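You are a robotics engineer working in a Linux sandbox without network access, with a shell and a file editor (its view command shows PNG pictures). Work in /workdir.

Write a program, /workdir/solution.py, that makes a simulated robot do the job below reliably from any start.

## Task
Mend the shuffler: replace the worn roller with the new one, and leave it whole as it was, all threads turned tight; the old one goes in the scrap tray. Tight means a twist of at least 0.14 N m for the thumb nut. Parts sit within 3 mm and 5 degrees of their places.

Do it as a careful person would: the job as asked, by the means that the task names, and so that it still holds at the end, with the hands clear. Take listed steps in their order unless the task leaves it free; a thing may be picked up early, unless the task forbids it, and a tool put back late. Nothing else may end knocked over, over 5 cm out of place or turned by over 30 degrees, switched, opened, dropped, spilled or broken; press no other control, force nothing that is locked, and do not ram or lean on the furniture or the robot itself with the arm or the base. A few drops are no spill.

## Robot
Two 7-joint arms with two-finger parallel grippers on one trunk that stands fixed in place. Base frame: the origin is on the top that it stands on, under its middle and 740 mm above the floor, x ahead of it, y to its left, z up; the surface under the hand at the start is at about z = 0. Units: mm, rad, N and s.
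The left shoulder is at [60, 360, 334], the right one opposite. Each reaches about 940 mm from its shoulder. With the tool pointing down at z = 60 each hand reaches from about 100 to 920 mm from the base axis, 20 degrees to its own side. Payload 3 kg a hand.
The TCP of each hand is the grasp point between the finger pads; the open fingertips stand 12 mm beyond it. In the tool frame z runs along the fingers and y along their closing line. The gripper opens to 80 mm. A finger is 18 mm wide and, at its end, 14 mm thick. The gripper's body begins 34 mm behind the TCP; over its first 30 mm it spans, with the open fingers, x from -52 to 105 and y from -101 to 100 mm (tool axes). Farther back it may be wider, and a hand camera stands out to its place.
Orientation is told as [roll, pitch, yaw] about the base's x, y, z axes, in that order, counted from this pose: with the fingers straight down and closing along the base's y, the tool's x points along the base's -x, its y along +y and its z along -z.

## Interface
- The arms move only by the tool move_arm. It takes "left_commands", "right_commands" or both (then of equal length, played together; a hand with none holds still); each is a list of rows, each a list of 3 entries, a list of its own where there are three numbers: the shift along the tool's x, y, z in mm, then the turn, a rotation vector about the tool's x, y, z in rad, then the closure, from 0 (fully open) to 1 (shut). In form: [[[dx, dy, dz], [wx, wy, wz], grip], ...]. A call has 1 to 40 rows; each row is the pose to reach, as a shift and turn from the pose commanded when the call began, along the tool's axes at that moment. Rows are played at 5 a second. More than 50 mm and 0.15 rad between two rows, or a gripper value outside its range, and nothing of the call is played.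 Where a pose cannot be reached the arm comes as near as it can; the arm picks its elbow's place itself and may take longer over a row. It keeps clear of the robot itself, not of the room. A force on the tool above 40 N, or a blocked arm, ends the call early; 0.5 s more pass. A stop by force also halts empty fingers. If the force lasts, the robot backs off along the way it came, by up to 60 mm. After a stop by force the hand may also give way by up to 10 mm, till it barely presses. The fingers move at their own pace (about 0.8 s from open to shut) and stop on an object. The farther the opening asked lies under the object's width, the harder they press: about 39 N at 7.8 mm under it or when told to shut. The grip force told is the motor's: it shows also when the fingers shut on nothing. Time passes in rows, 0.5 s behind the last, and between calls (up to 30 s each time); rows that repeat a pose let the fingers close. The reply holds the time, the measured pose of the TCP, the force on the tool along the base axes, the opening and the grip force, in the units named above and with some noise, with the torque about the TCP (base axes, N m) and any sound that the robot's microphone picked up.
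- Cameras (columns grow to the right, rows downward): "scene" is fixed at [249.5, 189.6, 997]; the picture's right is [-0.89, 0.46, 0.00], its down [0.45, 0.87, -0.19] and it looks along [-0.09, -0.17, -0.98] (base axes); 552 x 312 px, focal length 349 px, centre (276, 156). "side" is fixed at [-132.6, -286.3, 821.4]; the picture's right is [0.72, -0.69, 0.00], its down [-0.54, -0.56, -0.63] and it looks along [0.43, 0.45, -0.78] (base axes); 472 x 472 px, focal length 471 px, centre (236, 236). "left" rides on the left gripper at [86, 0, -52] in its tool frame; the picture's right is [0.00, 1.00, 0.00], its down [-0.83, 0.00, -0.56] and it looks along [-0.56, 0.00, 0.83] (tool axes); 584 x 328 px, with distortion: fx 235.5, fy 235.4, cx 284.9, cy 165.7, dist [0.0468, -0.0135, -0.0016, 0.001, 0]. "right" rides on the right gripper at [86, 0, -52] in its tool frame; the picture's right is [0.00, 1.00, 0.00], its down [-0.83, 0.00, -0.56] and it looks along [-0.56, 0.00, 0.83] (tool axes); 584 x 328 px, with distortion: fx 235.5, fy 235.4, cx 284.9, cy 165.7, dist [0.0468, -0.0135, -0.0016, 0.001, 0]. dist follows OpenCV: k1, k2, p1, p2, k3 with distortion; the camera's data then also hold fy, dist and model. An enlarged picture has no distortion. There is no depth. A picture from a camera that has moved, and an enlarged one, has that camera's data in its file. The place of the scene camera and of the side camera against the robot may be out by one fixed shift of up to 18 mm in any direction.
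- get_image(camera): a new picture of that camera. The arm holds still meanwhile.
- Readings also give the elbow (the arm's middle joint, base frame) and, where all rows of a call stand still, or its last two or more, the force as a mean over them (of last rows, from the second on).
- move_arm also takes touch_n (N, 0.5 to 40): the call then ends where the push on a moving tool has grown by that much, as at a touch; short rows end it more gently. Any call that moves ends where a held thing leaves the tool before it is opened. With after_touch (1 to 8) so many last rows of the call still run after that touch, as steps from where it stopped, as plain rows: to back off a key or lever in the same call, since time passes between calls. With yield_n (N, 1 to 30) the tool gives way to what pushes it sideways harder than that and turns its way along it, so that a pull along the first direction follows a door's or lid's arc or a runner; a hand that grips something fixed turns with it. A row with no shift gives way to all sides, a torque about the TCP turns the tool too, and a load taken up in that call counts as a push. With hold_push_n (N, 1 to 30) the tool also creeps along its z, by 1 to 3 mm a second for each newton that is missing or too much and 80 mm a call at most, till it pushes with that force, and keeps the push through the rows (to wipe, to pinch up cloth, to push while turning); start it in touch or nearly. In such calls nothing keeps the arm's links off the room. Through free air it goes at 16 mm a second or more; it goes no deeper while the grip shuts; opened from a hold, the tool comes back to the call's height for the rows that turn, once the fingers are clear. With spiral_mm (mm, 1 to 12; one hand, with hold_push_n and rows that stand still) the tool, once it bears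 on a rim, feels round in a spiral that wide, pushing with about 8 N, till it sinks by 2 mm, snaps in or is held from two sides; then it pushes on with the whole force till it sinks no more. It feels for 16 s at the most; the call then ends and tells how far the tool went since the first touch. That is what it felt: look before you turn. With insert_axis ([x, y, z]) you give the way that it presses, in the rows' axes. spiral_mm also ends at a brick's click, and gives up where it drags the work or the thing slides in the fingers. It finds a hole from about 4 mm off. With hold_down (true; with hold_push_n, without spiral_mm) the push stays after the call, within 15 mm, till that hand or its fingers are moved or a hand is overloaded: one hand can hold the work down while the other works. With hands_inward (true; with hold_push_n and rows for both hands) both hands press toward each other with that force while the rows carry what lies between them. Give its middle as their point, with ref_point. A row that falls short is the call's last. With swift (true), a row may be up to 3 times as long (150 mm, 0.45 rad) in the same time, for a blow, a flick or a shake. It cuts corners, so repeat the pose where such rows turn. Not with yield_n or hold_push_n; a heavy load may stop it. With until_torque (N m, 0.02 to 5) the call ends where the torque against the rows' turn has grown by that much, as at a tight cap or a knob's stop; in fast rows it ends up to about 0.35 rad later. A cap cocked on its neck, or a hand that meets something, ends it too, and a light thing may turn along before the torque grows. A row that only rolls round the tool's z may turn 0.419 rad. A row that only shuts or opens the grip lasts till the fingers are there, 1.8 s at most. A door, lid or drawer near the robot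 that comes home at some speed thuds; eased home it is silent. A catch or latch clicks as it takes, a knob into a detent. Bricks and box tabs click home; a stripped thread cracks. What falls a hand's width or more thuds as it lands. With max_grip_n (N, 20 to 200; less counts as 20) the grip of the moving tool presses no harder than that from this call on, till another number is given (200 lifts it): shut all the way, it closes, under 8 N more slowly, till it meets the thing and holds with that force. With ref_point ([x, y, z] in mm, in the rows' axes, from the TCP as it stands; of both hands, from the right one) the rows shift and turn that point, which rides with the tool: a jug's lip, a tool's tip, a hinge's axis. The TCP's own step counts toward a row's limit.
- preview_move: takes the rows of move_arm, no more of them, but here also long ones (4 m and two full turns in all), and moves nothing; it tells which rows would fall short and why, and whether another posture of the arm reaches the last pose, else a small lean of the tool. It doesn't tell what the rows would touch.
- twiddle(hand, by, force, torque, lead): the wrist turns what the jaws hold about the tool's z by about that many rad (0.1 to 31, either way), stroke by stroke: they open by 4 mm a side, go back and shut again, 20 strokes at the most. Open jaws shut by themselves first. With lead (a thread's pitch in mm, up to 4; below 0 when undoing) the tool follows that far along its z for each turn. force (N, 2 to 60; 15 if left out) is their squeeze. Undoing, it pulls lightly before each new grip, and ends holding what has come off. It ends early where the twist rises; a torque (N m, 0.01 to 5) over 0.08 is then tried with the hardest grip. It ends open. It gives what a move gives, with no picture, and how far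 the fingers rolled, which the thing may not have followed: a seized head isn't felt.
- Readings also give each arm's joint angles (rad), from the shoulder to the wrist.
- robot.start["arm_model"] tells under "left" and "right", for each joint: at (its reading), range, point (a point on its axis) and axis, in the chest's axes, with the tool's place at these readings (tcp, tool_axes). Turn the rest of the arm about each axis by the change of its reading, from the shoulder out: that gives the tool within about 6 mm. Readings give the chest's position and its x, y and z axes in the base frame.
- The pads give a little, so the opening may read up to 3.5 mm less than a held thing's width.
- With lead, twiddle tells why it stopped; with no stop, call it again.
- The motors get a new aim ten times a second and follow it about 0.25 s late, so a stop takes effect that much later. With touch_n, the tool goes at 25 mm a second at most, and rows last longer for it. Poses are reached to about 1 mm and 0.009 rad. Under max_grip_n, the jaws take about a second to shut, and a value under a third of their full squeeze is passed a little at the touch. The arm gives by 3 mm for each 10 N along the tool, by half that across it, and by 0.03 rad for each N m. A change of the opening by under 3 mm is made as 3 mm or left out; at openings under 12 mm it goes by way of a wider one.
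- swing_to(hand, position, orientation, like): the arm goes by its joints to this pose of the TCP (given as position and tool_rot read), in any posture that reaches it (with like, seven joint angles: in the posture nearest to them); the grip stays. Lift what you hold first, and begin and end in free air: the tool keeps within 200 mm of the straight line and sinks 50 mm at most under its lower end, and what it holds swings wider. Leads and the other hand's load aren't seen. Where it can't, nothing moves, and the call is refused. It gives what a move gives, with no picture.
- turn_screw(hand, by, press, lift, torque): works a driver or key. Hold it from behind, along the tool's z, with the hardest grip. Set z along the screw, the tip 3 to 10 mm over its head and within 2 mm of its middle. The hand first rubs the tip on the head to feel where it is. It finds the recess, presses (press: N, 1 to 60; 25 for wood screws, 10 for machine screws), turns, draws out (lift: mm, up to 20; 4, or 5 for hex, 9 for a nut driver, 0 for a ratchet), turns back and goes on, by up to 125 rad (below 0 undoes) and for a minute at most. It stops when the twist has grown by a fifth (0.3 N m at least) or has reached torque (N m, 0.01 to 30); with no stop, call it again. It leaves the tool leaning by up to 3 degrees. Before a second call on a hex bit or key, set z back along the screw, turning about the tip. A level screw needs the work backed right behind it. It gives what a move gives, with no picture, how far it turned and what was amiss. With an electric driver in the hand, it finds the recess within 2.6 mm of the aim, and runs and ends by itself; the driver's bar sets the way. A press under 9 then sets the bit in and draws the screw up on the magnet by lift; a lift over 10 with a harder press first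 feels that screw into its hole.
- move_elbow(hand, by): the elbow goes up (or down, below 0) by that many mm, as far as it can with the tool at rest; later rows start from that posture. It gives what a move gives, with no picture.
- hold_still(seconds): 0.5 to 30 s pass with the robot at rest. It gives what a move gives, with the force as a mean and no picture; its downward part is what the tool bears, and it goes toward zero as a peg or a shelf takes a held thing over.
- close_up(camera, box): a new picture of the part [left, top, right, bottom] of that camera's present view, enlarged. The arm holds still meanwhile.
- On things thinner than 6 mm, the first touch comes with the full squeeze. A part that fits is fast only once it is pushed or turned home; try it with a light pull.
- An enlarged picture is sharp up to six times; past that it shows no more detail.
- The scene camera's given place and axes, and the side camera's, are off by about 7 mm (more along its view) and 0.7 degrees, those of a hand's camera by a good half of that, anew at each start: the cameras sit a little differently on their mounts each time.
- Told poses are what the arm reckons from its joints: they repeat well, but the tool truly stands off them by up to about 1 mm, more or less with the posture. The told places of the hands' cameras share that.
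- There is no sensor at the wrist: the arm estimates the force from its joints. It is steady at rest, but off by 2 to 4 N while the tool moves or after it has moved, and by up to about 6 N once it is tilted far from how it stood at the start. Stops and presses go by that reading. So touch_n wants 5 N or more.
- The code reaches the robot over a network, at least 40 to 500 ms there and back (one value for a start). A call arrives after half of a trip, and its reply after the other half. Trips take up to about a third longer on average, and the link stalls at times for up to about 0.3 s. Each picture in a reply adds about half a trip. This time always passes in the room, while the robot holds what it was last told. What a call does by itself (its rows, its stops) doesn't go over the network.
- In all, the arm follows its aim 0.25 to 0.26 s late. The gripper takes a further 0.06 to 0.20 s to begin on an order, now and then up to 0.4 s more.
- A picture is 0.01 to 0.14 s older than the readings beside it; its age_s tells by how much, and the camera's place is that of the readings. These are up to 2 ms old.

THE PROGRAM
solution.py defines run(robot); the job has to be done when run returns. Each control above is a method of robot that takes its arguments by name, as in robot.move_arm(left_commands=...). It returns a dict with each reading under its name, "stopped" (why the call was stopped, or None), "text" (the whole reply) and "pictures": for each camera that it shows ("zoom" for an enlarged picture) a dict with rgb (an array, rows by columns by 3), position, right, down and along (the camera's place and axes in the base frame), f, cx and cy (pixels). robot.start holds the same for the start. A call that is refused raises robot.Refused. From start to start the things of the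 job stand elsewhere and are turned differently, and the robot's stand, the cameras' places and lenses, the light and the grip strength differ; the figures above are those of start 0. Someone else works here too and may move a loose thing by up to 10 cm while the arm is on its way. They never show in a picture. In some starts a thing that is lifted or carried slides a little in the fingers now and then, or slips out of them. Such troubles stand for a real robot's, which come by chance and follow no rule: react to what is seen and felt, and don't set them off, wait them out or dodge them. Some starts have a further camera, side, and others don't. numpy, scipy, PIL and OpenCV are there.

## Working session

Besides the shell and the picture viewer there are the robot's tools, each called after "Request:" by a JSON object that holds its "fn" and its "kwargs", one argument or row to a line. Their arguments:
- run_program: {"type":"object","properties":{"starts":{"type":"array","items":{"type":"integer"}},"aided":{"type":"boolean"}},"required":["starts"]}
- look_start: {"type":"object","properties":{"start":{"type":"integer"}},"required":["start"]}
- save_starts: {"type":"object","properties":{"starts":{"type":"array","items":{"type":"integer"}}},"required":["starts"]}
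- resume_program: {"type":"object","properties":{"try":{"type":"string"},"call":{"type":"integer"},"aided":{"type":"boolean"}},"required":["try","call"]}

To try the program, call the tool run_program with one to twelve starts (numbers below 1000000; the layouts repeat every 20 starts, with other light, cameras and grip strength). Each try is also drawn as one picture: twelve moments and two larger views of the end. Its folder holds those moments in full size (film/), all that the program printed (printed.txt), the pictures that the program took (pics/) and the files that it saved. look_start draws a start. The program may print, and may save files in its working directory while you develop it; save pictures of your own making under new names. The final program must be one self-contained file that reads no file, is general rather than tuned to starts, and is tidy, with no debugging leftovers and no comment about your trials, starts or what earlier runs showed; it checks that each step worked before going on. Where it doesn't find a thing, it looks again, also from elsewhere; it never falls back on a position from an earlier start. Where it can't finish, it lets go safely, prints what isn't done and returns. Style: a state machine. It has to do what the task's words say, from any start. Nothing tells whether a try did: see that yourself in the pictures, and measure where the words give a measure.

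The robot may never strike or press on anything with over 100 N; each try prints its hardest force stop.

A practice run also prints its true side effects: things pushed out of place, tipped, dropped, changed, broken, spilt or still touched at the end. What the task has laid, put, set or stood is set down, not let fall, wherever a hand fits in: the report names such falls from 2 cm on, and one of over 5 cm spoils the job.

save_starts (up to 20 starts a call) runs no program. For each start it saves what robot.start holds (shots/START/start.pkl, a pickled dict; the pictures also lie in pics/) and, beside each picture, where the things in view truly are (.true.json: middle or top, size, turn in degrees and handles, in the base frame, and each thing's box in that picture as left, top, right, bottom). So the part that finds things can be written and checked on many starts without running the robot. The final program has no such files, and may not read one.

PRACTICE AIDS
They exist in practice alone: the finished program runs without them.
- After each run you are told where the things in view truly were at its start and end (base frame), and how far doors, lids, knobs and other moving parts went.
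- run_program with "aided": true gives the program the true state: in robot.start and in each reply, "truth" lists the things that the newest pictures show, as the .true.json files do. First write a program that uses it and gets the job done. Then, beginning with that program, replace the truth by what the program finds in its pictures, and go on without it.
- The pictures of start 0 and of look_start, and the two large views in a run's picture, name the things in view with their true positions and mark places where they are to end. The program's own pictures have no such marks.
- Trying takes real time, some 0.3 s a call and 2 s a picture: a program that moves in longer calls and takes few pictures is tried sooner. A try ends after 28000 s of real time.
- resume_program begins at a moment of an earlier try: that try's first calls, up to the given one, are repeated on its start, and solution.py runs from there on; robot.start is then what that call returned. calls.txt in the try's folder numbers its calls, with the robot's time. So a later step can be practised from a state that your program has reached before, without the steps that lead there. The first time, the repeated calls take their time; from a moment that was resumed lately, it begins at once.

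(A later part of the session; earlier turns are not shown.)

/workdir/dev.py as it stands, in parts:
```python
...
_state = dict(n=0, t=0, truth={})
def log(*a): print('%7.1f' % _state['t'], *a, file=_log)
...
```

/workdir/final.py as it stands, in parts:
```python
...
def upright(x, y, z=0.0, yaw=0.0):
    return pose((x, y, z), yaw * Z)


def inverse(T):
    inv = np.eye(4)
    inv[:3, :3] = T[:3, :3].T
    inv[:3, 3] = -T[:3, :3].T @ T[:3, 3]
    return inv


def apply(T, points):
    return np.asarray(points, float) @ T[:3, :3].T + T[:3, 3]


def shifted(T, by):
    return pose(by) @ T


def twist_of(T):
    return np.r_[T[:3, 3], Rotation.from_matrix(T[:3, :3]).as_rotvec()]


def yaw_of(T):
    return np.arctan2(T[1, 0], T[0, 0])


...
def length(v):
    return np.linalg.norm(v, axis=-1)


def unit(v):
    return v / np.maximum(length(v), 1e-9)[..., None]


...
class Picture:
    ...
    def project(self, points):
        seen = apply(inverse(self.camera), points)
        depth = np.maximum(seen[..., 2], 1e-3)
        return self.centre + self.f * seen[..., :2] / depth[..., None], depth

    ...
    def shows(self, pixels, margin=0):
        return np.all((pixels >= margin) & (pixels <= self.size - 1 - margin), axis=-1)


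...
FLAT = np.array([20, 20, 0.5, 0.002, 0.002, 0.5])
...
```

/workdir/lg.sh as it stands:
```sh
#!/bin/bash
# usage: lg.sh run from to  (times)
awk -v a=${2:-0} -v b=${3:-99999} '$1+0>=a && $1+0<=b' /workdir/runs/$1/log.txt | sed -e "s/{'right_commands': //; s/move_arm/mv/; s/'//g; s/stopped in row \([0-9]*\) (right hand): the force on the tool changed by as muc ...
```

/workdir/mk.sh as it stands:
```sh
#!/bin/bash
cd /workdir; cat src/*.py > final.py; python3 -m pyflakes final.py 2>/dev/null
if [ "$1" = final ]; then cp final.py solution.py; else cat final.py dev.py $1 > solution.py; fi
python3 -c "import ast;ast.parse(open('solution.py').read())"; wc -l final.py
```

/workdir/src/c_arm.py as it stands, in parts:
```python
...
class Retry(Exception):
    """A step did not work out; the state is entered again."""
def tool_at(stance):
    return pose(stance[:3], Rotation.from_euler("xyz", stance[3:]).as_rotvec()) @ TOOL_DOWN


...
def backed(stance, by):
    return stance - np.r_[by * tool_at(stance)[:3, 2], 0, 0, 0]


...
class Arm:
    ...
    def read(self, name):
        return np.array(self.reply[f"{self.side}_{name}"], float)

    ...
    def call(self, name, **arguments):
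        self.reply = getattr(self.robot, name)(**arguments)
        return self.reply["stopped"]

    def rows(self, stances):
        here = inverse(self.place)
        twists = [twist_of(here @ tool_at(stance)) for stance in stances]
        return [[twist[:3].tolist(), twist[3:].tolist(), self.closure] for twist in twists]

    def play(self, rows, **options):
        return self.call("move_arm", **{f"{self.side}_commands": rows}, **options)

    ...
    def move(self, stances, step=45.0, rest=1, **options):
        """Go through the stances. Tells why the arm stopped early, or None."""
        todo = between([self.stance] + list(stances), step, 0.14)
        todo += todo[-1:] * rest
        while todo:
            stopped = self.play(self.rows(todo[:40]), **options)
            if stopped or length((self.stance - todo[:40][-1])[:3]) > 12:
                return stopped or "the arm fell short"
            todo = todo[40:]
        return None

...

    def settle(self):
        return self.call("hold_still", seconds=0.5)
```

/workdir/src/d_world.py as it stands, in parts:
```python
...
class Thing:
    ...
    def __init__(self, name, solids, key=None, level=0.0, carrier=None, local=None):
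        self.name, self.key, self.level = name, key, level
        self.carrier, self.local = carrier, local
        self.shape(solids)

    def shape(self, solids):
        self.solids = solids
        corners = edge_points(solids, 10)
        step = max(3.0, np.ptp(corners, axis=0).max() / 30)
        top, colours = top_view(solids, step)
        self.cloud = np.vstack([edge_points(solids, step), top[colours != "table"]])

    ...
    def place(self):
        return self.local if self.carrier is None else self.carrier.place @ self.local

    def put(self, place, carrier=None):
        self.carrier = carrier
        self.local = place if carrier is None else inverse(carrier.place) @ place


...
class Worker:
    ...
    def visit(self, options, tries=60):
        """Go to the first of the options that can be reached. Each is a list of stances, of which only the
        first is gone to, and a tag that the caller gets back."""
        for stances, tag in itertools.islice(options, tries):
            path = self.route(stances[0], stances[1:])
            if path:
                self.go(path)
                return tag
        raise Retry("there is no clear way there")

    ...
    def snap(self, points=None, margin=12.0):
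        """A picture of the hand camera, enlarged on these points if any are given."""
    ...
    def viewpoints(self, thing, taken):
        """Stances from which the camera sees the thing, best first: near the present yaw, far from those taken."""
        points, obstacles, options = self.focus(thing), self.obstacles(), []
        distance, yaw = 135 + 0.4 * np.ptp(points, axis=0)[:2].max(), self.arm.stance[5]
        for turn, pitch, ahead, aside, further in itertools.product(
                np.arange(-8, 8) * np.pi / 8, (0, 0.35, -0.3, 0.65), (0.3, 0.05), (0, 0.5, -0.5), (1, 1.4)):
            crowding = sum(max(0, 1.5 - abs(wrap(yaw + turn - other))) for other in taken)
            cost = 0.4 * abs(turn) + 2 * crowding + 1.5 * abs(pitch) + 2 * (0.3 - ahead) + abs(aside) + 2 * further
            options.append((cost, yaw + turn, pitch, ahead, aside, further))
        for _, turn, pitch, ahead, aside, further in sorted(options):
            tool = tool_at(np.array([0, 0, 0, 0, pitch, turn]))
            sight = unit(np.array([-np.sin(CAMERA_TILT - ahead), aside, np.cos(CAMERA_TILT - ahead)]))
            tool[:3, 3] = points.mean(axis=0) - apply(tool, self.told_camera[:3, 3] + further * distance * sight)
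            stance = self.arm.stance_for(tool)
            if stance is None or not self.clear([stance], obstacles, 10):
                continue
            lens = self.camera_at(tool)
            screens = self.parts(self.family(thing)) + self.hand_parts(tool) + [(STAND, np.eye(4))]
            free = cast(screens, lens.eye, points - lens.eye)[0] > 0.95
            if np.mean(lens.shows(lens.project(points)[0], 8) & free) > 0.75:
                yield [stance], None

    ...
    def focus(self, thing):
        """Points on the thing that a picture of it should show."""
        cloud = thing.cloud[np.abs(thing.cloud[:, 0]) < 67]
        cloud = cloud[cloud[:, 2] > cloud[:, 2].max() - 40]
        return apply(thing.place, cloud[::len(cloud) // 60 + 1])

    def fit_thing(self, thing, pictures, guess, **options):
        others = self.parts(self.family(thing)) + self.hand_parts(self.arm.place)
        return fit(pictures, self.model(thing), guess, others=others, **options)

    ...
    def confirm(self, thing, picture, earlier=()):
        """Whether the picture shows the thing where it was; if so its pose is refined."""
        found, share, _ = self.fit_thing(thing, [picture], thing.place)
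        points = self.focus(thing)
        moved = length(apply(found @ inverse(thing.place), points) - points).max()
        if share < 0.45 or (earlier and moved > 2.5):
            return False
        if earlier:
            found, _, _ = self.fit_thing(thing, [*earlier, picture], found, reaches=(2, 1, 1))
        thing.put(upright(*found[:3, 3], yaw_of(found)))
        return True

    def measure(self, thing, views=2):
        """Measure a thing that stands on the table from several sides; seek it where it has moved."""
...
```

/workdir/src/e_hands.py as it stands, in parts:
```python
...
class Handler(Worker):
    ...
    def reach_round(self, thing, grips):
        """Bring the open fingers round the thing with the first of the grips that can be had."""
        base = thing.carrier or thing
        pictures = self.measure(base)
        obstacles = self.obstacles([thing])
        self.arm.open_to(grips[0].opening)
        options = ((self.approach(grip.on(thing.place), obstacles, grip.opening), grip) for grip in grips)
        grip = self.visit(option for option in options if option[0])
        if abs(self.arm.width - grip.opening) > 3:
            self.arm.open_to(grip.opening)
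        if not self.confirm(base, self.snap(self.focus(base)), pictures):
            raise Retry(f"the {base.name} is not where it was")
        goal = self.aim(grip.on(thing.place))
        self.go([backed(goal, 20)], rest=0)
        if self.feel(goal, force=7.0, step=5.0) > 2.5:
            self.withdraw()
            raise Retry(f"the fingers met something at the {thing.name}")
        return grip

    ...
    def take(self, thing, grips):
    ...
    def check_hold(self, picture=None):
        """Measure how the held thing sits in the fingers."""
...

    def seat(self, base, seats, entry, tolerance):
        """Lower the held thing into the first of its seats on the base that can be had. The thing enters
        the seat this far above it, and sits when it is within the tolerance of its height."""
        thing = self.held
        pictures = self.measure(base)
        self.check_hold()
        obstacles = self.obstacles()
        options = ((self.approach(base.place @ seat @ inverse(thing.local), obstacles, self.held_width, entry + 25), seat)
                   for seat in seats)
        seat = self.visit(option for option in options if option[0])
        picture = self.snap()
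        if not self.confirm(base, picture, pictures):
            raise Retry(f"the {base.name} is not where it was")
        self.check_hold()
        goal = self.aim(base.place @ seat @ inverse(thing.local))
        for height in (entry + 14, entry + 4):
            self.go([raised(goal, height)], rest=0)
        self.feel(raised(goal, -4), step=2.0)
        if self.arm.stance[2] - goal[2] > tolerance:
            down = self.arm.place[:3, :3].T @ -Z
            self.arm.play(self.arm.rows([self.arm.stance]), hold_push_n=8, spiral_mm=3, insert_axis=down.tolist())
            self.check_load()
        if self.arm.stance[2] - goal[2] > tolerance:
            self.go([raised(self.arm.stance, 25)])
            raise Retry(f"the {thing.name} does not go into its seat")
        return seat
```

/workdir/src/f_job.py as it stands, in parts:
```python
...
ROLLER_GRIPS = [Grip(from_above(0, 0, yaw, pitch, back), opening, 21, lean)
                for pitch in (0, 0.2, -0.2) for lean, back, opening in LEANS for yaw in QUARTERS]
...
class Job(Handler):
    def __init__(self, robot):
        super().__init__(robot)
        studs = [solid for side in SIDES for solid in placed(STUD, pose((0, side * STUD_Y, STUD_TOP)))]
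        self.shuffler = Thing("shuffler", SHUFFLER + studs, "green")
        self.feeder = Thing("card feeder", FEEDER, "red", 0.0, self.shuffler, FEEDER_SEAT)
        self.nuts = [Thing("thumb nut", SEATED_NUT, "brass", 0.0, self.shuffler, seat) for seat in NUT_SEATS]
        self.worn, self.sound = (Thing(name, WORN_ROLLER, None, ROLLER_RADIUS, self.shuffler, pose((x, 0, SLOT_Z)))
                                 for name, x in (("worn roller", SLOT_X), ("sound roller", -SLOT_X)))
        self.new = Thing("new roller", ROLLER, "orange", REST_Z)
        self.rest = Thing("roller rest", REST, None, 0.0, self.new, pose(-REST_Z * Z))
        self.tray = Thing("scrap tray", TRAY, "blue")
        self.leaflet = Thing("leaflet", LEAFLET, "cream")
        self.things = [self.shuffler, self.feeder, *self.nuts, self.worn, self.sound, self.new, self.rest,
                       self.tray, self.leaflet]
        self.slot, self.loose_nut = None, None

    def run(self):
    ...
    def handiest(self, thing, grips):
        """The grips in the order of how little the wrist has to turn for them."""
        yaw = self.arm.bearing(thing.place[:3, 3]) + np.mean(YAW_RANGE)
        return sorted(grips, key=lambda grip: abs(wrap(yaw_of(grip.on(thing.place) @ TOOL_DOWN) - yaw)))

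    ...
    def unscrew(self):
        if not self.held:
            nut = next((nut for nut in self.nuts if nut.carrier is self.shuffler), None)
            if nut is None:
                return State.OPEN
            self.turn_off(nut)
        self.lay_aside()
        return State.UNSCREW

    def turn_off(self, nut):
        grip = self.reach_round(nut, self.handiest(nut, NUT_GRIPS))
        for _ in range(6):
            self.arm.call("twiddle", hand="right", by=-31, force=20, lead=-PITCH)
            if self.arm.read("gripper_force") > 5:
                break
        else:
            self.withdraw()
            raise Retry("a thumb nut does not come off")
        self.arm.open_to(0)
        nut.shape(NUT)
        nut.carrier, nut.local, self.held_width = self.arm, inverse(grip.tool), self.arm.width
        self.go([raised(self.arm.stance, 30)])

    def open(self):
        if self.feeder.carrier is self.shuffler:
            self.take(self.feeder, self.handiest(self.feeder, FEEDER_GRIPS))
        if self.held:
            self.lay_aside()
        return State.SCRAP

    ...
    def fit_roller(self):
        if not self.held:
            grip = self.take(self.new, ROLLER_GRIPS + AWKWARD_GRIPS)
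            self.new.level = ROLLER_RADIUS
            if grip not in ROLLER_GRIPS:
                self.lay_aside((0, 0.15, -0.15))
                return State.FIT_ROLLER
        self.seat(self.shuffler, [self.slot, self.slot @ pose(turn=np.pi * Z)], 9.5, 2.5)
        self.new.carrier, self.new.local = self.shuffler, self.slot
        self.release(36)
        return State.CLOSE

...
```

View /workdir/v/a.png

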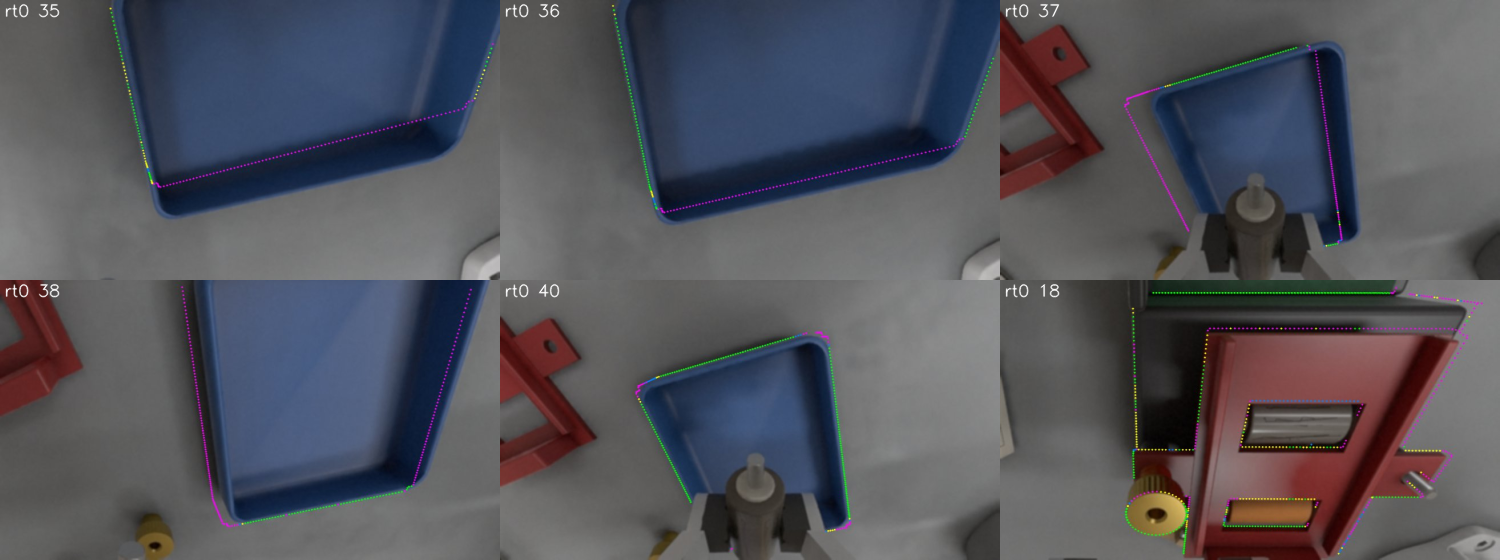

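```bash
cd /workdir && python3 - <<'EOF'
def sub(f,a,b,n=1):
    s=open(f).read(); assert a in s,(f,a); open(f,'w').write(s.replace(a,b) if n==0 else s.replace(a,b,n))
c='src/c_arm.py'
sub(c,'''        here = inverse(self.place)
        twists = [twist_of(here @ tool_at(stance)) for stance in stances]
        return [[twist[:3].tolist(), twist[3:].tolist(), self.closure] for twist in twists]
''','''        here, rows, last = inverse(self.place), [], np.zeros(3)
        for stance in stances:
            shift, turn = np.split(twist_of(here @ tool_at(stance)), 2)
            last = min(turn, turn - 2 * np.pi * unit(turn), key=lambda other: length(other - last))
            rows.append([shift.tolist(), last.tolist(), self.closure])
        return rows
''')
sub(c,'''            stopped = self.play(self.rows(todo[:40]), **options)
            if stopped or length((self.stance - todo[:40][-1])[:3]) > 12:
                return stopped or "the arm fell short"
            todo = todo[40:]
''','''            batch = list(itertools.takewhile(lambda stance: abs(stance[5] - todo[0][5]) < 2.7, todo[:40]))
            stopped = self.play(self.rows(batch), **options)
            if stopped or length((self.stance - batch[-1])[:3]) > 12:
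                return stopped or "the arm fell short"
            todo = todo[len(batch):]
''')
sub(c,'''    def settle(self):''','''    def raise_elbow(self):
        """Bring the elbow back up where it has sagged to one side."""
        ahead = unit((backed(self.stance, 207)[:3] - self.shoulder) * (1, 1, 0))
        if abs(np.cross(Z, ahead) @ (self.read("elbow") - self.shoulder)) > 90:
            self.call("move_elbow", hand=self.side, by=300)

    def settle(self):''')
d='src/d_world.py'
sub(d,'''        for stances, tag in itertools.islice(options, tries):
''','''        self.arm.raise_elbow()
        for stances, tag in itertools.islice(options, tries):
''')
sub(d,'''        self.carrier, self.local = carrier, local
        self.shape(solids)
''','''        self.carrier, self.local, self.spread = carrier, local, FLAT
        self.shape(solids)
''')
sub(d,'''135 + 0.4 * np.ptp(points, axis=0)[:2].max(), self''','''135 + 0.5 * np.ptp(points, axis=0)[:2].max(), self''')
sub(d,'''            if np.mean(lens.shows(lens.project(points)[0], 8) & free) > 0.75:''','''            if np.mean(lens.shows(lens.project(points)[0], 8)) > 0.95 and np.mean(free) > 0.75:''')
sub(d,'''        found, share, _ = self.fit_thing(thing, [picture], thing.place)
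        points = self.focus(thing)
        moved = length(apply(found @ inverse(thing.place), points) - points).max()
        if share < 0.45 or (earlier and moved > 2.5):
            return False
        if earlier:
            found, _, _ = self.fit_thing(thing, [*earlier, picture], found, reaches=(2, 1, 1))
        thing.put(upright(*found[:3, 3], yaw_of(found)))
        return True
''','''        guess, points = shifted(thing.place, (thing.level - thing.place[2, 3]) * Z), self.focus(thing)
        found, share = guess, 0.0
        for reaches in ((2, 1, 1), (6, 4, 2, 1, 1), (15, 10, 6, 4, 2, 1, 1)):
            if share < 0.85:
                trial = self.fit_thing(thing, [picture], guess, spread=thing.spread, reaches=reaches)
                found, share = trial[:2] if trial[1] > share + 0.03 else (found, share)
        moved = length(apply(found @ inverse(guess), points) - points).max()
        if share < 0.5 or moved > (3 if earlier else 20):
            return False
        if earlier:
            found = self.fit_thing(thing, [*earlier, picture], shifted(found, (thing.level - found[2, 3]) * Z),
                                   spread=thing.spread, reaches=(2, 1, 1))[0]
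        thing.put(upright(*found[:3, 3], yaw_of(found)))
        return True
''')
e='src/e_hands.py'
sub(e,'''        pictures = self.measure(base)
        self.check_hold()
        obstacles = self.obstacles()
''','''        self.check_hold()
        obstacles = self.obstacles()
''')
sub(e,'''        picture = self.snap()
        if not self.confirm(base, picture, pictures):
            raise Retry(f"the {base.name} is not where it was")
        self.check_hold()
''','''        if not self.confirm(base, self.snap(), pictures):
            raise Retry(f"the {base.name} is not where it was")
        self.check_hold()
''')
sub(e,'''def seat(self, base, seats, entry, tolerance):''','''def seat(self, base, pictures, seats, entry, tolerance):''')
f='src/f_job.py'
sub(f,'''        self.slot, self.loose_nut = None, None
''','''        self.slot = None
        for nut in self.nuts:
            nut.spread = FLAT * (1, 1, 1, 1, 1, 1e-3)
''')
sub(f,'''        for _ in range(6):
            self.arm.call("twiddle", hand="right", by=-31''','''        for _ in range(12):
            self.arm.call("twiddle", hand="right", by=-31''')
sub(f,'''        if not self.held:
            self.take(self.worn, self.handiest(self.worn, ROLLER_GRIPS[:2]))
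        pictures = self.measure(self.tray, 1)
''','''        pictures = self.measure(self.tray)
        if not self.held:
            self.take(self.worn, self.handiest(self.worn, ROLLER_GRIPS[:2]))
''')
sub(f,'''        if not self.held:
            grip = self.take(self.new,''','''        pictures = self.measure(self.shuffler)
        if not self.held:
            grip = self.take(self.new,''')
sub(f,'''        if not self.held:
            seat = self.shuffler.place''','''        pictures = self.measure(self.shuffler)
        if not self.held:
            seat = self.shuffler.place''')
sub(f,'''        if not self.held:
            self.take(nut,''','''        pictures = self.measure(self.shuffler)
        if not self.held:
            self.take(nut,''')
sub(f,'''self.seat(self.shuffler, [''','''self.seat(self.shuffler, pictures, [''',0)
sub(f,'''        for _ in range(6):
            if self.arm.call("twiddle"''','''        for _ in range(12):
            if self.arm.call("twiddle"''')
sub('dev.py','''            extra = ''','''            if name == 'twiddle' and not _state.get('tw'): _state['tw'] = log('keys', [k for k in o if not k.startswith(('left', 'right'))]) or 1
            extra = ''')
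EOF
./mk.sh
```

```text
1302 final.py
```

Request:
{"fn": "run_program", "kwargs": {
  "starts": [1,2,3,4,5,6,7,8,10,14,16,18],
  "aided": true
}}

```text
start 1: the program ran to its end; ended at 760 s after 253 calls; force stops 0; side effects: none; picture: runs/014_start1/film.png
truly, at the start (base frame, mm): card shuffler middle [174.0, 101.0, 46.0], turned -91.0 degrees; card feeder middle [175.0, 147.0, 90.0], turned -91.0 degrees; feed roller middle [175.0, 172.0, 69.0], turned -91.0 degrees; new roller middle [265.0, 297.0, 19.0], turned -82.0 degrees; thumb nut middle [117.0, 149.0, 91.0], turned -91.0 degrees; thumb nut middle [233.0, 147.0, 91.0], turned -91.0 degrees; worn roller middle [174.0, 122.0, 69.0], turned -91.0 degrees; scrap tray top [205.0, -200.0, 4.0], turned -90.0 degrees; leaflet middle [493.0, 184.0, 133.0], turned -76.0 degrees; roller rest middle [265.0, 298.0, 11.0], turned -82.0 degrees
truly, at the end (base frame, mm): card shuffler middle [172.0, 100.0, 46.0], turned -91.0 degrees; card feeder middle [380.0, -180.0, 15.0], turned -91.0 degrees; feed roller middle [173.0, 171.0, 69.0], turned -91.0 degrees; new roller middle [265.0, 297.0, 19.0], turned -82.0 degrees; thumb nut middle [339.0, 20.0, 12.0], turned 85.0 degrees; thumb nut middle [380.0, -40.0, 12.0], turned 105.0 degrees; worn roller middle [520.0, -180.0, 11.0], turned 89.0 degrees; scrap tray top [205.0, -200.0, 4.0], turned -90.0 degrees; scrap tray middle [205.0, -200.0, 13.0], turned -90.0 degrees; leaflet middle [493.0, 184.0, 133.0], turned -76.0 degrees
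While putting the worn roller in the scrap tray: there is no clear way there.
While putting the worn roller in the scrap tray: there is no clear way there.
While putting the worn roller in the scrap tray: there is no clear way there.
While putting the worn roller in the scrap tray: there is no clear way there.
While putting the worn roller in the scrap tray: there is no clear way there.
While putting the worn roller in the scrap tray: there is no clear way there.
While putting the worn roller in the scrap tray: there is no clear way there.
While putting the worn roller in the scrap tray: there is no clear way there.
Not done: putting the worn roller in the scrap tray; fitting the new roller; putting the card feeder back; screwing the thumb nuts tight.

start 2: the program ran to its end; ended at 1108 s after 328 calls; force stops 0; side effects: none; picture: runs/014_start2/film.png
truly, at the start (base frame, mm): card shuffler middle [389.0, 54.0, 46.0], turned -114.0 degrees; card feeder middle [408.0, 96.0, 90.0], turned -114.0 degrees; feed roller middle [418.0, 119.0, 69.0], turned -114.0 degrees; new roller middle [391.0, 243.0, 19.0], turned -103.0 degrees; thumb nut middle [355.0, 121.0, 91.0], turned -114.0 degrees; thumb nut middle [461.0, 73.0, 91.0], turned -114.0 degrees; worn roller middle [398.0, 73.0, 69.0], turned -114.0 degrees; scrap tray top [305.0, -200.0, 4.0], turned -90.0 degrees; leaflet middle [660.0, -31.0, 133.0], turned -90.0 degrees; roller rest middle [391.0, 244.0, 11.0], turned -103.0 degrees; scrap tray middle [305.0, -200.0, 13.0], turned -90.0 degrees
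truly, at the end (base frame, mm): card shuffler middle [387.0, 53.0, 46.0], turned -114.0 degrees; card feeder middle [406.0, 95.0, 90.0], turned -114.0 degrees; feed roller middle [416.0, 119.0, 69.0], turned -114.0 degrees; new roller middle [395.0, 73.0, 69.0], turned -114.0 degrees; thumb nut middle [353.0, 120.0, 91.0], turned -81.0 degrees; thumb nut middle [459.0, 73.0, 91.0], turned -142.0 degrees; worn roller middle [303.0, -201.0, 15.0], turned -114.0 degrees; scrap tray top [305.0, -200.0, 4.0], turned -90.0 degrees; leaflet middle [660.0, -31.0, 133.0], turned -90.0 degrees; roller rest middle [391.0, 244.0, 11.0], turned -103.0 degrees; scrap tray middle [305.0, -200.0, 13.0], turned -90.0 degrees
The shuffler is mended.

start 3: the program ran to its end; ended at 1197 s after 533 calls; force stops 0; side effects: none; picture: runs/014_start3/film.png
truly, at the start (base frame, mm): card shuffler middle [228.0, 97.0, 46.0], turned -141.0 degrees; card feeder middle [264.0, 126.0, 90.0], turned -141.0 degrees; feed roller middle [283.0, 142.0, 69.0], turned -141.0 degrees; new roller middle [216.0, 288.0, 19.0], turned -70.0 degrees; thumb nut middle [228.0, 172.0, 91.0], turned -141.0 degrees; thumb nut middle [301.0, 82.0, 91.0], turned -141.0 degrees; worn roller middle [244.0, 111.0, 69.0], turned -141.0 degrees; scrap tray top [255.0, -200.0, 4.0], turned -90.0 degrees; leaflet middle [598.0, 137.0, 133.0], turned -92.0 degrees
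truly, at the end (base frame, mm): card shuffler middle [233.0, 82.0, 46.0], turned -139.0 degrees; card feeder middle [269.0, 112.0, 90.0], turned -139.0 degrees; feed roller middle [287.0, 129.0, 69.0], turned -139.0 degrees; new roller middle [250.0, 97.0, 69.0], turned 41.0 degrees; thumb nut middle [231.0, 157.0, 91.0], turned -146.0 degrees; thumb nut middle [307.0, 69.0, 91.0], turned 47.0 degrees; worn roller middle [253.0, -200.0, 15.0], turned 127.0 degrees; scrap tray top [255.0, -200.0, 4.0], turned -90.0 degrees; roller rest middle [215.0, 289.0, 11.0], turned -70.0 degrees; leaflet middle [598.0, 137.0, 133.0], turned -92.0 degrees; scrap tray middle [255.0, -200.0, 13.0], turned -90.0 degrees
While fitting the new roller: the fingers met something at the new roller.
While fitting the new roller: the fingers met something at the new roller.
The shuffler is mended.

start 4: the program ran to its end; ended at 1011 s after 601 calls; force stops 0; side effects: none; picture: runs/014_start4/film.png
truly, at the start (base frame, mm): card shuffler middle [296.0, 141.0, 46.0], turned -113.0 degrees; card feeder middle [313.0, 183.0, 90.0], turned -113.0 degrees; feed roller middle [323.0, 207.0, 69.0], turned -113.0 degrees; new roller middle [196.0, 326.0, 19.0], turned -65.0 degrees; thumb nut middle [260.0, 207.0, 91.0], turned -113.0 degrees; thumb nut middle [367.0, 162.0, 91.0], turned -113.0 degrees; worn roller middle [304.0, 161.0, 69.0], turned -113.0 degrees; scrap tray top [305.0, -100.0, 4.0], turned -90.0 degrees; leaflet middle [598.0, 173.0, 133.0], turned -99.0 degrees; roller rest middle [196.0, 327.0, 11.0], turned -65.0 degrees
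truly, at the end (base frame, mm): card shuffler middle [295.0, 141.0, 46.0], turned -112.0 degrees; card feeder middle [480.0, -200.0, 15.0], turned -112.0 degrees; feed roller middle [322.0, 207.0, 69.0], turned -112.0 degrees; new roller middle [196.0, 326.0, 19.0], turned -65.0 degrees; thumb nut middle [401.0, 20.0, 12.0], turned -77.0 degrees; thumb nut middle [421.0, -59.0, 12.0], turned 93.0 degrees; worn roller middle [304.0, -101.0, 15.0], turned -112.0 degrees; scrap tray top [305.0, -100.0, 4.0], turned -90.0 degrees; roller rest middle [196.0, 327.0, 11.0], turned -65.0 degrees; leaflet middle [598.0, 173.0, 133.0], turned -99.0 degrees; scrap tray middle [305.0, -100.0, 13.0], turned -90.0 degrees
While fitting the new roller: there is no clear way there.
While fitting the new roller: there is no clear way there.
While fitting the new roller: there is no clear way there.
While fitting the new roller: there is no clear way there.
While fitting the new roller: there is no clear way there.
While fitting the new roller: there is no clear way there.
While fitting the new roller: there is no clear way there.
While fitting the new roller: there is no clear way there.
Not done: fitting the new roller; putting the card feeder back; screwing the thumb nuts tight.
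The hand could not be cleared: the arm stopped on its way: the arm fell short.

start 5: the program ran to its end; ended at 815 s after 296 calls; force stops 0; side effects: none; picture: runs/014_start5/film.png
truly, at the start (base frame, mm): card shuffler middle [268.0, 117.0, 46.0], turned -116.0 degrees; card feeder middle [288.0, 159.0, 90.0], turned -116.0 degrees; feed roller middle [300.0, 182.0, 69.0], turned -116.0 degrees; new roller middle [361.0, 333.0, 19.0], turned -57.0 degrees; thumb nut middle [237.0, 185.0, 91.0], turned -116.0 degrees; thumb nut middle [341.0, 134.0, 91.0], turned -116.0 degrees; worn roller middle [278.0, 137.0, 69.0], turned -116.0 degrees; scrap tray top [305.0, -150.0, 4.0], turned -90.0 degrees; leaflet middle [544.0, -20.0, 133.0], turned -84.0 degrees; roller rest middle [361.0, 334.0, 11.0], turned -57.0 degrees
truly, at the end (base frame, mm): card shuffler middle [268.0, 117.0, 46.0], turned -116.0 degrees; card feeder middle [287.0, 158.0, 90.0], turned -116.0 degrees; feed roller middle [299.0, 181.0, 69.0], turned -116.0 degrees; new roller middle [278.0, 136.0, 69.0], turned -116.0 degrees; thumb nut middle [236.0, 184.0, 97.0], turned 61.0 degrees; thumb nut middle [361.0, 0.0, 12.0], turned -60.0 degrees; worn roller middle [305.0, -150.0, 15.0], turned -117.0 degrees; scrap tray top [306.0, -150.0, 4.0], turned -90.0 degrees; roller rest middle [361.0, 333.0, 11.0], turned -57.0 degrees; leaflet middle [544.0, -20.0, 133.0], turned -84.0 degrees; scrap tray middle [306.0, -150.0, 13.0], turned -90.0 degrees
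While taking off the thumb nuts: the thumb nut slipped out of the fingers.
While screwing the thumb nuts tight: there is no clear way there.
While screwing the thumb nuts tight: there is no clear way there.
While screwing the thumb nuts tight: there is no clear way there.
While screwing the thumb nuts tight: there is no clear way there.
While screwing the thumb nuts tight: there is no clear way there.
While screwing the thumb nuts tight: there is no clear way there.
While screwing the thumb nuts tight: there is no clear way there.
While screwing the thumb nuts tight: there is no clear way there.
Not done: screwing the thumb nuts tight.

start 6: the program ran to its end; ended at 704 s after 233 calls; force stops 0; side effects: none; picture: runs/014_start6/film.png
truly, at the start (base frame, mm): card shuffler middle [236.0, 104.0, 46.0], turned -94.0 degrees; card feeder middle [239.0, 150.0, 90.0], turned -94.0 degrees; feed roller middle [241.0, 175.0, 69.0], turned -94.0 degrees; new roller middle [253.0, 306.0, 19.0], turned -73.0 degrees; thumb nut middle [181.0, 155.0, 91.0], turned -94.0 degrees; thumb nut middle [297.0, 146.0, 91.0], turned -94.0 degrees; worn roller middle [237.0, 125.0, 69.0], turned -94.0 degrees; scrap tray top [205.0, -200.0, 4.0], turned -90.0 degrees; leaflet middle [479.0, 87.0, 133.0], turned -94.0 degrees; roller rest middle [253.0, 306.0, 11.0], turned -73.0 degrees
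truly, at the end (base frame, mm): card shuffler middle [235.0, 103.0, 46.0], turned -94.0 degrees; card feeder middle [380.0, -281.0, 15.0], turned -94.0 degrees; feed roller middle [239.0, 174.0, 69.0], turned -94.0 degrees; new roller middle [253.0, 306.0, 19.0], turned -73.0 degrees; thumb nut middle [319.0, -80.0, 12.0], turned 112.0 degrees; thumb nut middle [239.0, -80.0, 12.0], turned -148.0 degrees; worn roller middle [520.0, -300.0, 11.0], turned 86.0 degrees; scrap tray top [205.0, -200.0, 4.0], turned -90.0 degrees; scrap tray middle [205.0, -200.0, 13.0], turned -90.0 degrees; leaflet middle [479.0, 87.0, 133.0], turned -94.0 degrees
While putting the worn roller in the scrap tray: there is no clear way there.
While putting the worn roller in the scrap tray: there is no clear way there.
While putting the worn roller in the scrap tray: there is no clear way there.
While putting the worn roller in the scrap tray: there is no clear way there.
While putting the worn roller in the scrap tray: there is no clear way there.
While putting the worn roller in the scrap tray: there is no clear way there.
While putting the worn roller in the scrap tray: there is no clear way there.
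While putting the worn roller in the scrap tray: there is no clear way there.
Not done: putting the worn roller in the scrap tray; fitting the new roller; putting the card feeder back; screwing the thumb nuts tight.

start 7: the program ran to its end; ended at 314 s after 110 calls; force stops 2, the hardest at 40 N; side effects: cs nut0 is still touched; picture: runs/014_start7/film.png
truly, at the start (base frame, mm): card shuffler middle [293.0, 104.0, 46.0], turned -68.0 degrees; card feeder middle [275.0, 147.0, 90.0], turned -68.0 degrees; feed roller middle [266.0, 171.0, 69.0], turned -68.0 degrees; new roller middle [107.0, 204.0, 19.0], turned -78.0 degrees; thumb nut middle [221.0, 126.0, 91.0], turned -68.0 degrees; thumb nut middle [329.0, 169.0, 91.0], turned -68.0 degrees; worn roller middle [285.0, 124.0, 69.0], turned -68.0 degrees; scrap tray top [255.0, -150.0, 4.0], turned -90.0 degrees; leaflet middle [516.0, 84.0, 133.0], turned -89.0 degrees
truly, at the end (base frame, mm): card shuffler middle [291.0, 102.0, 46.0], turned -67.0 degrees; card feeder middle [273.0, 144.0, 90.0], turned -67.0 degrees; feed roller middle [263.0, 168.0, 69.0], turned -67.0 degrees; new roller middle [107.0, 204.0, 19.0], turned -78.0 degrees; thumb nut middle [360.0, -62.0, 43.0], turned 123.0 degrees; thumb nut middle [326.0, 168.0, 91.0], turned -67.0 degrees; worn roller middle [283.0, 122.0, 69.0], turned -67.0 degrees; scrap tray top [255.0, -150.0, 4.0], turned -90.0 degrees; scrap tray middle [255.0, -150.0, 13.0], turned -90.0 degrees; leaflet middle [516.0, 84.0, 133.0], turned -89.0 degrees; roller rest middle [107.0, 205.0, 11.0], turned -78.0 degrees
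While taking off the thumb nuts: something is in the way of the thumb nut.
While taking off the thumb nuts: something is in the way of the thumb nut.
While taking off the thumb nuts: something is in the way of the thumb nut.
While taking off the thumb nuts: something is in the way of the thumb nut.
While taking off the thumb nuts: something is in the way of the thumb nut.
While taking off the thumb nuts: something is in the way of the thumb nut.
While taking off the thumb nuts: something is in the way of the thumb nut.
While taking off the thumb nuts: something is in the way of the thumb nut.
Not done: taking off the thumb nuts; taking off the card feeder; putting the worn roller in the scrap tray; fitting the new roller; putting the card feeder back; screwing the thumb nuts tight.
The hand could not be cleared: something is in the way of the thumb nut.

start 8: the program ran to its end; ended at 1334 s after 392 calls; force stops 0; side effects: none; picture: runs/014_start8/film.png
truly, at the start (base frame, mm): card shuffler middle [172.0, 52.0, 46.0], turned -80.0 degrees; card feeder middle [164.0, 97.0, 90.0], turned -80.0 degrees; feed roller middle [160.0, 122.0, 69.0], turned -80.0 degrees; new roller middle [354.0, 311.0, 19.0], turned -125.0 degrees; thumb nut middle [107.0, 88.0, 91.0], turned -80.0 degrees; thumb nut middle [221.0, 108.0, 91.0], turned -80.0 degrees; worn roller middle [169.0, 73.0, 69.0], turned -80.0 degrees; scrap tray top [392.0, 46.0, 4.0], turned -45.0 degrees; leaflet middle [616.0, 146.0, 133.0], turned -95.0 degrees; roller rest middle [354.0, 312.0, 11.0], turned -125.0 degrees; scrap tray middle [392.0, 46.0, 13.0], turned -45.0 degrees
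truly, at the end (base frame, mm): card shuffler middle [171.0, 50.0, 46.0], turned -79.0 degrees; card feeder middle [163.0, 96.0, 90.0], turned -79.0 degrees; feed roller middle [157.0, 121.0, 69.0], turned -79.0 degrees; new roller middle [166.0, 72.0, 69.0], turned 102.0 degrees; thumb nut middle [105.0, 85.0, 91.0], turned -115.0 degrees; thumb nut middle [219.0, 107.0, 91.0], turned 91.0 degrees; worn roller middle [391.0, 46.0, 15.0], turned -79.0 degrees; scrap tray top [392.0, 46.0, 4.0], turned -45.0 degrees; scrap tray middle [392.0, 46.0, 13.0], turned -45.0 degrees; roller rest middle [353.0, 311.0, 11.0], turned -125.0 degrees; leaflet middle [616.0, 146.0, 133.0], turned -95.0 degrees
While screwing the thumb nuts tight: the thumb nut slipped out of the fingers.
The shuffler is mended.

start 10: the program ran to its end; ended at 843 s after 345 calls; force stops 0; side effects: none; picture: runs/014_start10/film.png
truly, at the start (base frame, mm): card shuffler middle [243.0, 47.0, 46.0], turned -72.0 degrees; card feeder middle [228.0, 91.0, 90.0], turned -72.0 degrees; feed roller middle [220.0, 115.0, 69.0], turned -72.0 degrees; new roller middle [358.0, 271.0, 19.0], turned -56.0 degrees; thumb nut middle [173.0, 74.0, 91.0], turned -72.0 degrees; thumb nut middle [283.0, 110.0, 91.0], turned -72.0 degrees; worn roller middle [236.0, 68.0, 69.0], turned -72.0 degrees; scrap tray top [255.0, -200.0, 4.0], turned -90.0 degrees; leaflet middle [542.0, -23.0, 133.0], turned -75.0 degrees; roller rest middle [358.0, 271.0, 11.0], turned -56.0 degrees
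truly, at the end (base frame, mm): card shuffler middle [239.0, 43.0, 46.0], turned -70.0 degrees; card feeder middle [341.0, -337.0, 15.0], turned -67.0 degrees; feed roller middle [214.0, 110.0, 69.0], turned -70.0 degrees; new roller middle [231.0, 63.0, 69.0], turned 110.0 degrees; thumb nut middle [399.0, -80.0, 12.0], turned -170.0 degrees; thumb nut middle [380.0, -159.0, 12.0], turned -149.0 degrees; worn roller middle [255.0, -203.0, 15.0], turned 141.0 degrees; scrap tray top [255.0, -200.0, 4.0], turned -90.0 degrees; scrap tray middle [255.0, -200.0, 13.0], turned -90.0 degrees; leaflet middle [542.0, -23.0, 133.0], turned -75.0 degrees
While putting the card feeder back: the card feeder is not where it was.
While putting the card feeder back: there is no clear way there.
While putting the card feeder back: there is no clear way there.
While putting the card feeder back: there is no clear way there.
While putting the card feeder back: there is no clear way there.
While putting the card feeder back: there is no clear way there.
While putting the card feeder back: there is no clear way there.
While putting the card feeder back: there is no clear way there.
Not done: putting the card feeder back; screwing the thumb nuts tight.

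start 14: the program ran to its end; ended at 1175 s after 399 calls; force stops 0; side effects: none; picture: runs/014_start14/film.png
truly, at the start (base frame, mm): card shuffler middle [349.0, 133.0, 46.0], turned -109.0 degrees; card feeder middle [365.0, 176.0, 90.0], turned -109.0 degrees; feed roller middle [373.0, 200.0, 69.0], turned -109.0 degrees; new roller middle [375.0, 320.0, 19.0], turned -110.0 degrees; thumb nut middle [310.0, 196.0, 91.0], turned -109.0 degrees; thumb nut middle [420.0, 158.0, 91.0], turned -109.0 degrees; worn roller middle [356.0, 153.0, 69.0], turned -109.0 degrees; scrap tray top [305.0, -150.0, 4.0], turned -90.0 degrees; leaflet middle [602.0, 237.0, 133.0], turned -101.0 degrees; roller rest middle [375.0, 321.0, 11.0], turned -110.0 degrees
truly, at the end (base frame, mm): card shuffler middle [349.0, 131.0, 46.0], turned -109.0 degrees; card feeder middle [364.0, 175.0, 90.0], turned -109.0 degrees; feed roller middle [372.0, 199.0, 69.0], turned -109.0 degrees; new roller middle [356.0, 152.0, 69.0], turned 71.0 degrees; thumb nut middle [309.0, 195.0, 91.0], turned -135.0 degrees; thumb nut middle [419.0, 157.0, 91.0], turned -136.0 degrees; worn roller middle [304.0, -150.0, 15.0], turned -109.0 degrees; scrap tray top [305.0, -150.0, 4.0], turned -90.0 degrees; leaflet middle [602.0, 237.0, 133.0], turned -101.0 degrees; roller rest middle [376.0, 321.0, 11.0], turned -110.0 degrees; scrap tray middle [305.0, -150.0, 13.0], turned -90.0 degrees
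While fitting the new roller: the new roller is not where it was.
The shuffler is mended.

start 16: the program ran to its end; ended at 803 s after 358 calls; force stops 0; side effects: none; picture: runs/014_start16/film.png
truly, at the start (base frame, mm): card shuffler middle [402.0, 170.0, 46.0], turned -117.0 degrees; card feeder middle [423.0, 211.0, 90.0], turned -117.0 degrees; feed roller middle [435.0, 234.0, 69.0], turned -117.0 degrees; new roller middle [171.0, 269.0, 19.0], turned -67.0 degrees; thumb nut middle [372.0, 238.0, 91.0], turned -117.0 degrees; thumb nut middle [475.0, 186.0, 91.0], turned -117.0 degrees; worn roller middle [412.0, 189.0, 69.0], turned -117.0 degrees; scrap tray top [305.0, -100.0, 4.0], turned -90.0 degrees; leaflet middle [645.0, 264.0, 133.0], turned -91.0 degrees; scrap tray middle [305.0, -100.0, 13.0], turned -90.0 degrees; roller rest middle [170.0, 270.0, 11.0], turned -67.0 degrees
truly, at the end (base frame, mm): card shuffler middle [401.0, 170.0, 46.0], turned -117.0 degrees; card feeder middle [481.0, -161.0, 15.0], turned -117.0 degrees; feed roller middle [434.0, 234.0, 69.0], turned -117.0 degrees; new roller middle [506.0, 91.0, 11.0], turned -6.0 degrees; thumb nut middle [261.0, 41.0, 12.0], turned 149.0 degrees; thumb nut middle [421.0, -40.0, 12.0], turned 10.0 degrees; worn roller middle [306.0, -101.0, 15.0], turned -117.0 degrees; scrap tray top [305.0, -100.0, 4.0], turned -90.0 degrees; leaflet middle [645.0, 264.0, 133.0], turned -91.0 degrees; scrap tray middle [305.0, -100.0, 13.0], turned -90.0 degrees; roller rest middle [170.0, 270.0, 11.0], turned -67.0 degrees
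While fitting the new roller: the new roller is not where it was.
While fitting the new roller: there is no clear way there.
While fitting the new roller: there is no clear way there.
While fitting the new roller: there is no clear way there.
While fitting the new roller: there is no clear way there.
While fitting the new roller: there is no clear way there.
While fitting the new roller: there is no clear way there.
While fitting the new roller: there is no clear way there.
Not done: fitting the new roller; putting the card feeder back; screwing the thumb nuts tight.

start 18: the program ran to its end; ended at 1182 s after 501 calls; force stops 0; side effects: none; picture: runs/014_start18/film.png
truly, at the start (base frame, mm): card shuffler middle [308.0, 166.0, 46.0], turned -118.0 degrees; card feeder middle [330.0, 207.0, 90.0], turned -118.0 degrees; feed roller middle [342.0, 229.0, 69.0], turned -118.0 degrees; new roller middle [194.0, 418.0, 19.0], turned -118.0 degrees; thumb nut middle [279.0, 235.0, 91.0], turned -118.0 degrees; thumb nut middle [381.0, 180.0, 91.0], turned -118.0 degrees; worn roller middle [318.0, 185.0, 69.0], turned -118.0 degrees; scrap tray top [305.0, -50.0, 4.0], turned -90.0 degrees; leaflet middle [585.0, 95.0, 133.0], turned -105.0 degrees; roller rest middle [194.0, 418.0, 11.0], turned -118.0 degrees; scrap tray middle [305.0, -50.0, 13.0], turned -90.0 degrees
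truly, at the end (base frame, mm): card shuffler middle [307.0, 164.0, 46.0], turned -118.0 degrees; card feeder middle [329.0, 204.0, 90.0], turned -118.0 degrees; feed roller middle [340.0, 227.0, 69.0], turned -118.0 degrees; new roller middle [317.0, 184.0, 69.0], turned -118.0 degrees; thumb nut middle [278.0, 233.0, 91.0], turned 126.0 degrees; thumb nut middle [380.0, 178.0, 91.0], turned -137.0 degrees; worn roller middle [305.0, -51.0, 15.0], turned -118.0 degrees; scrap tray top [305.0, -50.0, 4.0], turned -90.0 degrees; leaflet middle [585.0, 95.0, 133.0], turned -105.0 degrees; scrap tray middle [305.0, -50.0, 13.0], turned -90.0 degrees; roller rest middle [194.0, 417.0, 11.0], turned -118.0 degrees
The shuffler is mended.
```

```bash
cd /workdir; grep -h keys runs/014_start2/log.txt; cat > ctx.sh <<'EOF'
#!/bin/bash
# usage: ctx.sh run pattern before after [nth]
/workdir/lg.sh $1 0 99999 ${6:-190} | grep -v "feel from" | grep -m ${5:-1} -B$3 -A$4 -E "$2" | tail -$(($3+$4+1))
EOF
chmod +x ctx.sh; echo "--7"; ./ctx.sh 014_start7 '!!' 9 0; echo "--5"; ./ctx.sh 014_start5 '!!' 5 0;  ./ctx.sh 014_start5 '!! seat' 9 0; echo "--8"; ./ctx.sh 014_start8 '!!' 7 6
```

```text
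  146.1 keys ['stopped', 'text', 't', 'chest position', 'chest axes', 'fingers rolled', 'strokes', 'truth', 'pictures']
--7
 242.4 #54 move_elbow {hand: right, by: 300} -> [219.6, 121.8, 150.1] [0.003, 0.008, -0.991] F [-0.4, 0.8, 1.4] w 20.2 45.3 el [212, -268, 608] >> head pan, tilt: [-0.086, 1.086] 
 247.4 #56 mv 20} -> [292.4, 21.3, 150.2] [0.002, 0.009, 2.689] F [-1.4, 2.2, 0.1] w 20.2 44.9 el [119, -287, 647] >> head pan, tilt: [-0.086, 1.086] 
 252.2 #57 mv 20} -> [368.7, -84.5, 149.5] [0.0, 0.005, -0.058] F [-1.3, 1.5, 0.6] w 20.2 45.3 el [103, -305, 653] >> head pan, tilt: [-0.086, 1.086] 
 254.1 #58 mv 6} -> [379.4, -99.2, 69.4] [-0.002, 0.0, -0.464] F [-0.7, 0.3, 1.6] w 20.2 44.9 el [205, -311, 622] >> head pan, tilt: [-0.086, 1.086] 
 255.0 #59 mv 1} -> [381.0, -99.2, 35.8] [0.008, 0.002, -0.471] F [-1.5, 1.4, 2.0] w 20.2 44.5 el [236, -298, 601] >> head pan, tilt: [-0.086, 1.086] 
 256.5 #60 mv 6, touch_n: 5.0} -> [380.7, -100.2, 30.2] [0.007, 0.002, -0.471] F [-2.0, 1.7, 1.7] w 20.2 44.6 el [243, -298, 596] >> head pan, tilt: [-0.086, 1.086] | TOUCH 
 257.6 #61 mv 4, touch_n: 5.0} -> [380.7, -100.2, 30.2] [-0.002, -0.002, -0.471] F [-1.2, 1.7, 1.6] w 20.2 45.2 el [242, -298, 597] >> head pan, tilt: [-0.086, 1.086] | TOUCH 
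 257.6 feel end err [ 0.7 -0.2 11.4 -0. -0. -0. ]
 258.7 #62 mv 2} -> [380.7, -100.1, 60.5] [-0.002, -0.002, -0.471] F [-0.9, -0.1, 0.9] w 20.2 44.3 el [216, -310, 616] >> head pan, tilt: [-0.086, 1.086] 
 258.7 !! lay Retry(something is in the way of the thumb nut)
--5
 141.8 #50 twiddle {hand: right, by: -31, force: 20, lead: -1.0} -> [236.2, 184.7, 105.0] [-0.002, 0.0, -1.157] F [-1.2, -0.8, 0.5] w 34.9 0.1 el [284, -226, 528] >> fingers rolled: -15.533 
 213.5 #51 twiddle {hand: right, by: -31, force: 20, lead: -1.0} -> [236.0, 185.0, 108.7] [0.002, -0.003, -0.976] F [-1.6, -0.3, 0.0] w 34.9 0.1 el [291, -230, 525] >> fingers rolled: -15.88
 266.1 #52 twiddle {hand: right, by: -31, force: 20, lead: -1.0} -> [235.9, 185.0, 114.2] [0.002, 0.005, -1.152] F [-0.5, -0.3, 1.5] w 22.1 19.2 el [285, -230, 531] >> fingers rolled: -9.268
 267.3 #53 mv 2} -> [235.9, 185.0, 114.0] [0.002, 0.005, -1.152] F [-0.5, -0.3, 1.6] w 22.0 33.5 el [285, -230, 531] 
 268.6 #54 mv 2} -> [236.3, 185.3, 144.4] [0.002, 0.007, -1.152] F [-1.3, -0.1, 0.3] w 6.8 0.1 el [278, -242, 546] >> stopped in row 2 (right hand): the held thing left the tool; the command
 268.6 !! unscrew Retry(the thumb nut slipped out of the fingers)
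--8
 825.1 fit107 thumb nut confirm pics 3 share 0.80 [339.6 -61.1 -0.8 0. 0. 171.2] d [ 0.38 -0.67 -0.77 0.03 0.01 -0. ] 0.0s
 826.4 #298 mv 1} -> [340.1, -60.4, 43.3] [-0.002, -0.004, 1.937] F [-2.1, -0.4, 1.6] w 38.0 0.0 el [163, -223, 612] 
 828.2 #299 mv 5, touch_n: 7.0} -> [339.9, -61.7, 21.8] [0.0, 0.003, 1.942] F [-1.8, 0.0, 1.3] w 38.0 0.1 el [176, -208, 598] 
 828.2 feel end err [ 0.27 -0.64 -1.23 0. 0. 0. ]
 828.2 grip [ 0. 0. 23.8 0. -0. -60. ] 38 0.0
 829.7 #300 mv 2} -> [339.8, -61.7, 21.9] [0.0, 0.003, 1.942] F [-1.9, 0.2, 1.3] w 20.8 42.2 el [176, -208, 598] 
 831.6 #301 mv 6, touch_n: 12.0} -> [339.7, -61.5, 44.5] [0.0, 0.003, 1.942] F [-1.2, -0.6, 1.5] w 0.0 32.3 el [161, -223, 613] >> stopped in row 6 (right hand): the held thing left the tool
 831.6 !! screw Retry(the thumb nut slipped out of the fingers)
 831.6 == SCREW
 834.8 #303 mv 11} -> [165.3, 77.8, 208.7] [-0.003, -0.299, 1.943] F [-1.3, -1.6, 0.8] w 0.0 32.2 el [68, -328, 659] 
 836.1 truth thumb nut [340, -62, 12] 157/0
 836.1 fit108 shuffler confirm pics 1 share 0.69 [162.4 97.5 -0. -0. -0.1 -79.1] d [ 0.1 0.02 -0.02 -0.01 -0.11 -0.05] 0.1s
 836.1 fit109 shuffler confirm pics 1 share 0.69 [162.4 97.4 -0. -0. -0.1 -79.1] d [ 0.11 0.01 -0.01 -0.01 -0.12 -0.05] 0.1s
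 836.1 fit110 shuffler confirm pics 1 share 0.70 [162.4 97.5 -0. -0. -0.1 -79.1] d [ 0.1 0.01 -0.01 -0.01 -0.11 -0.04] 0.2s
```

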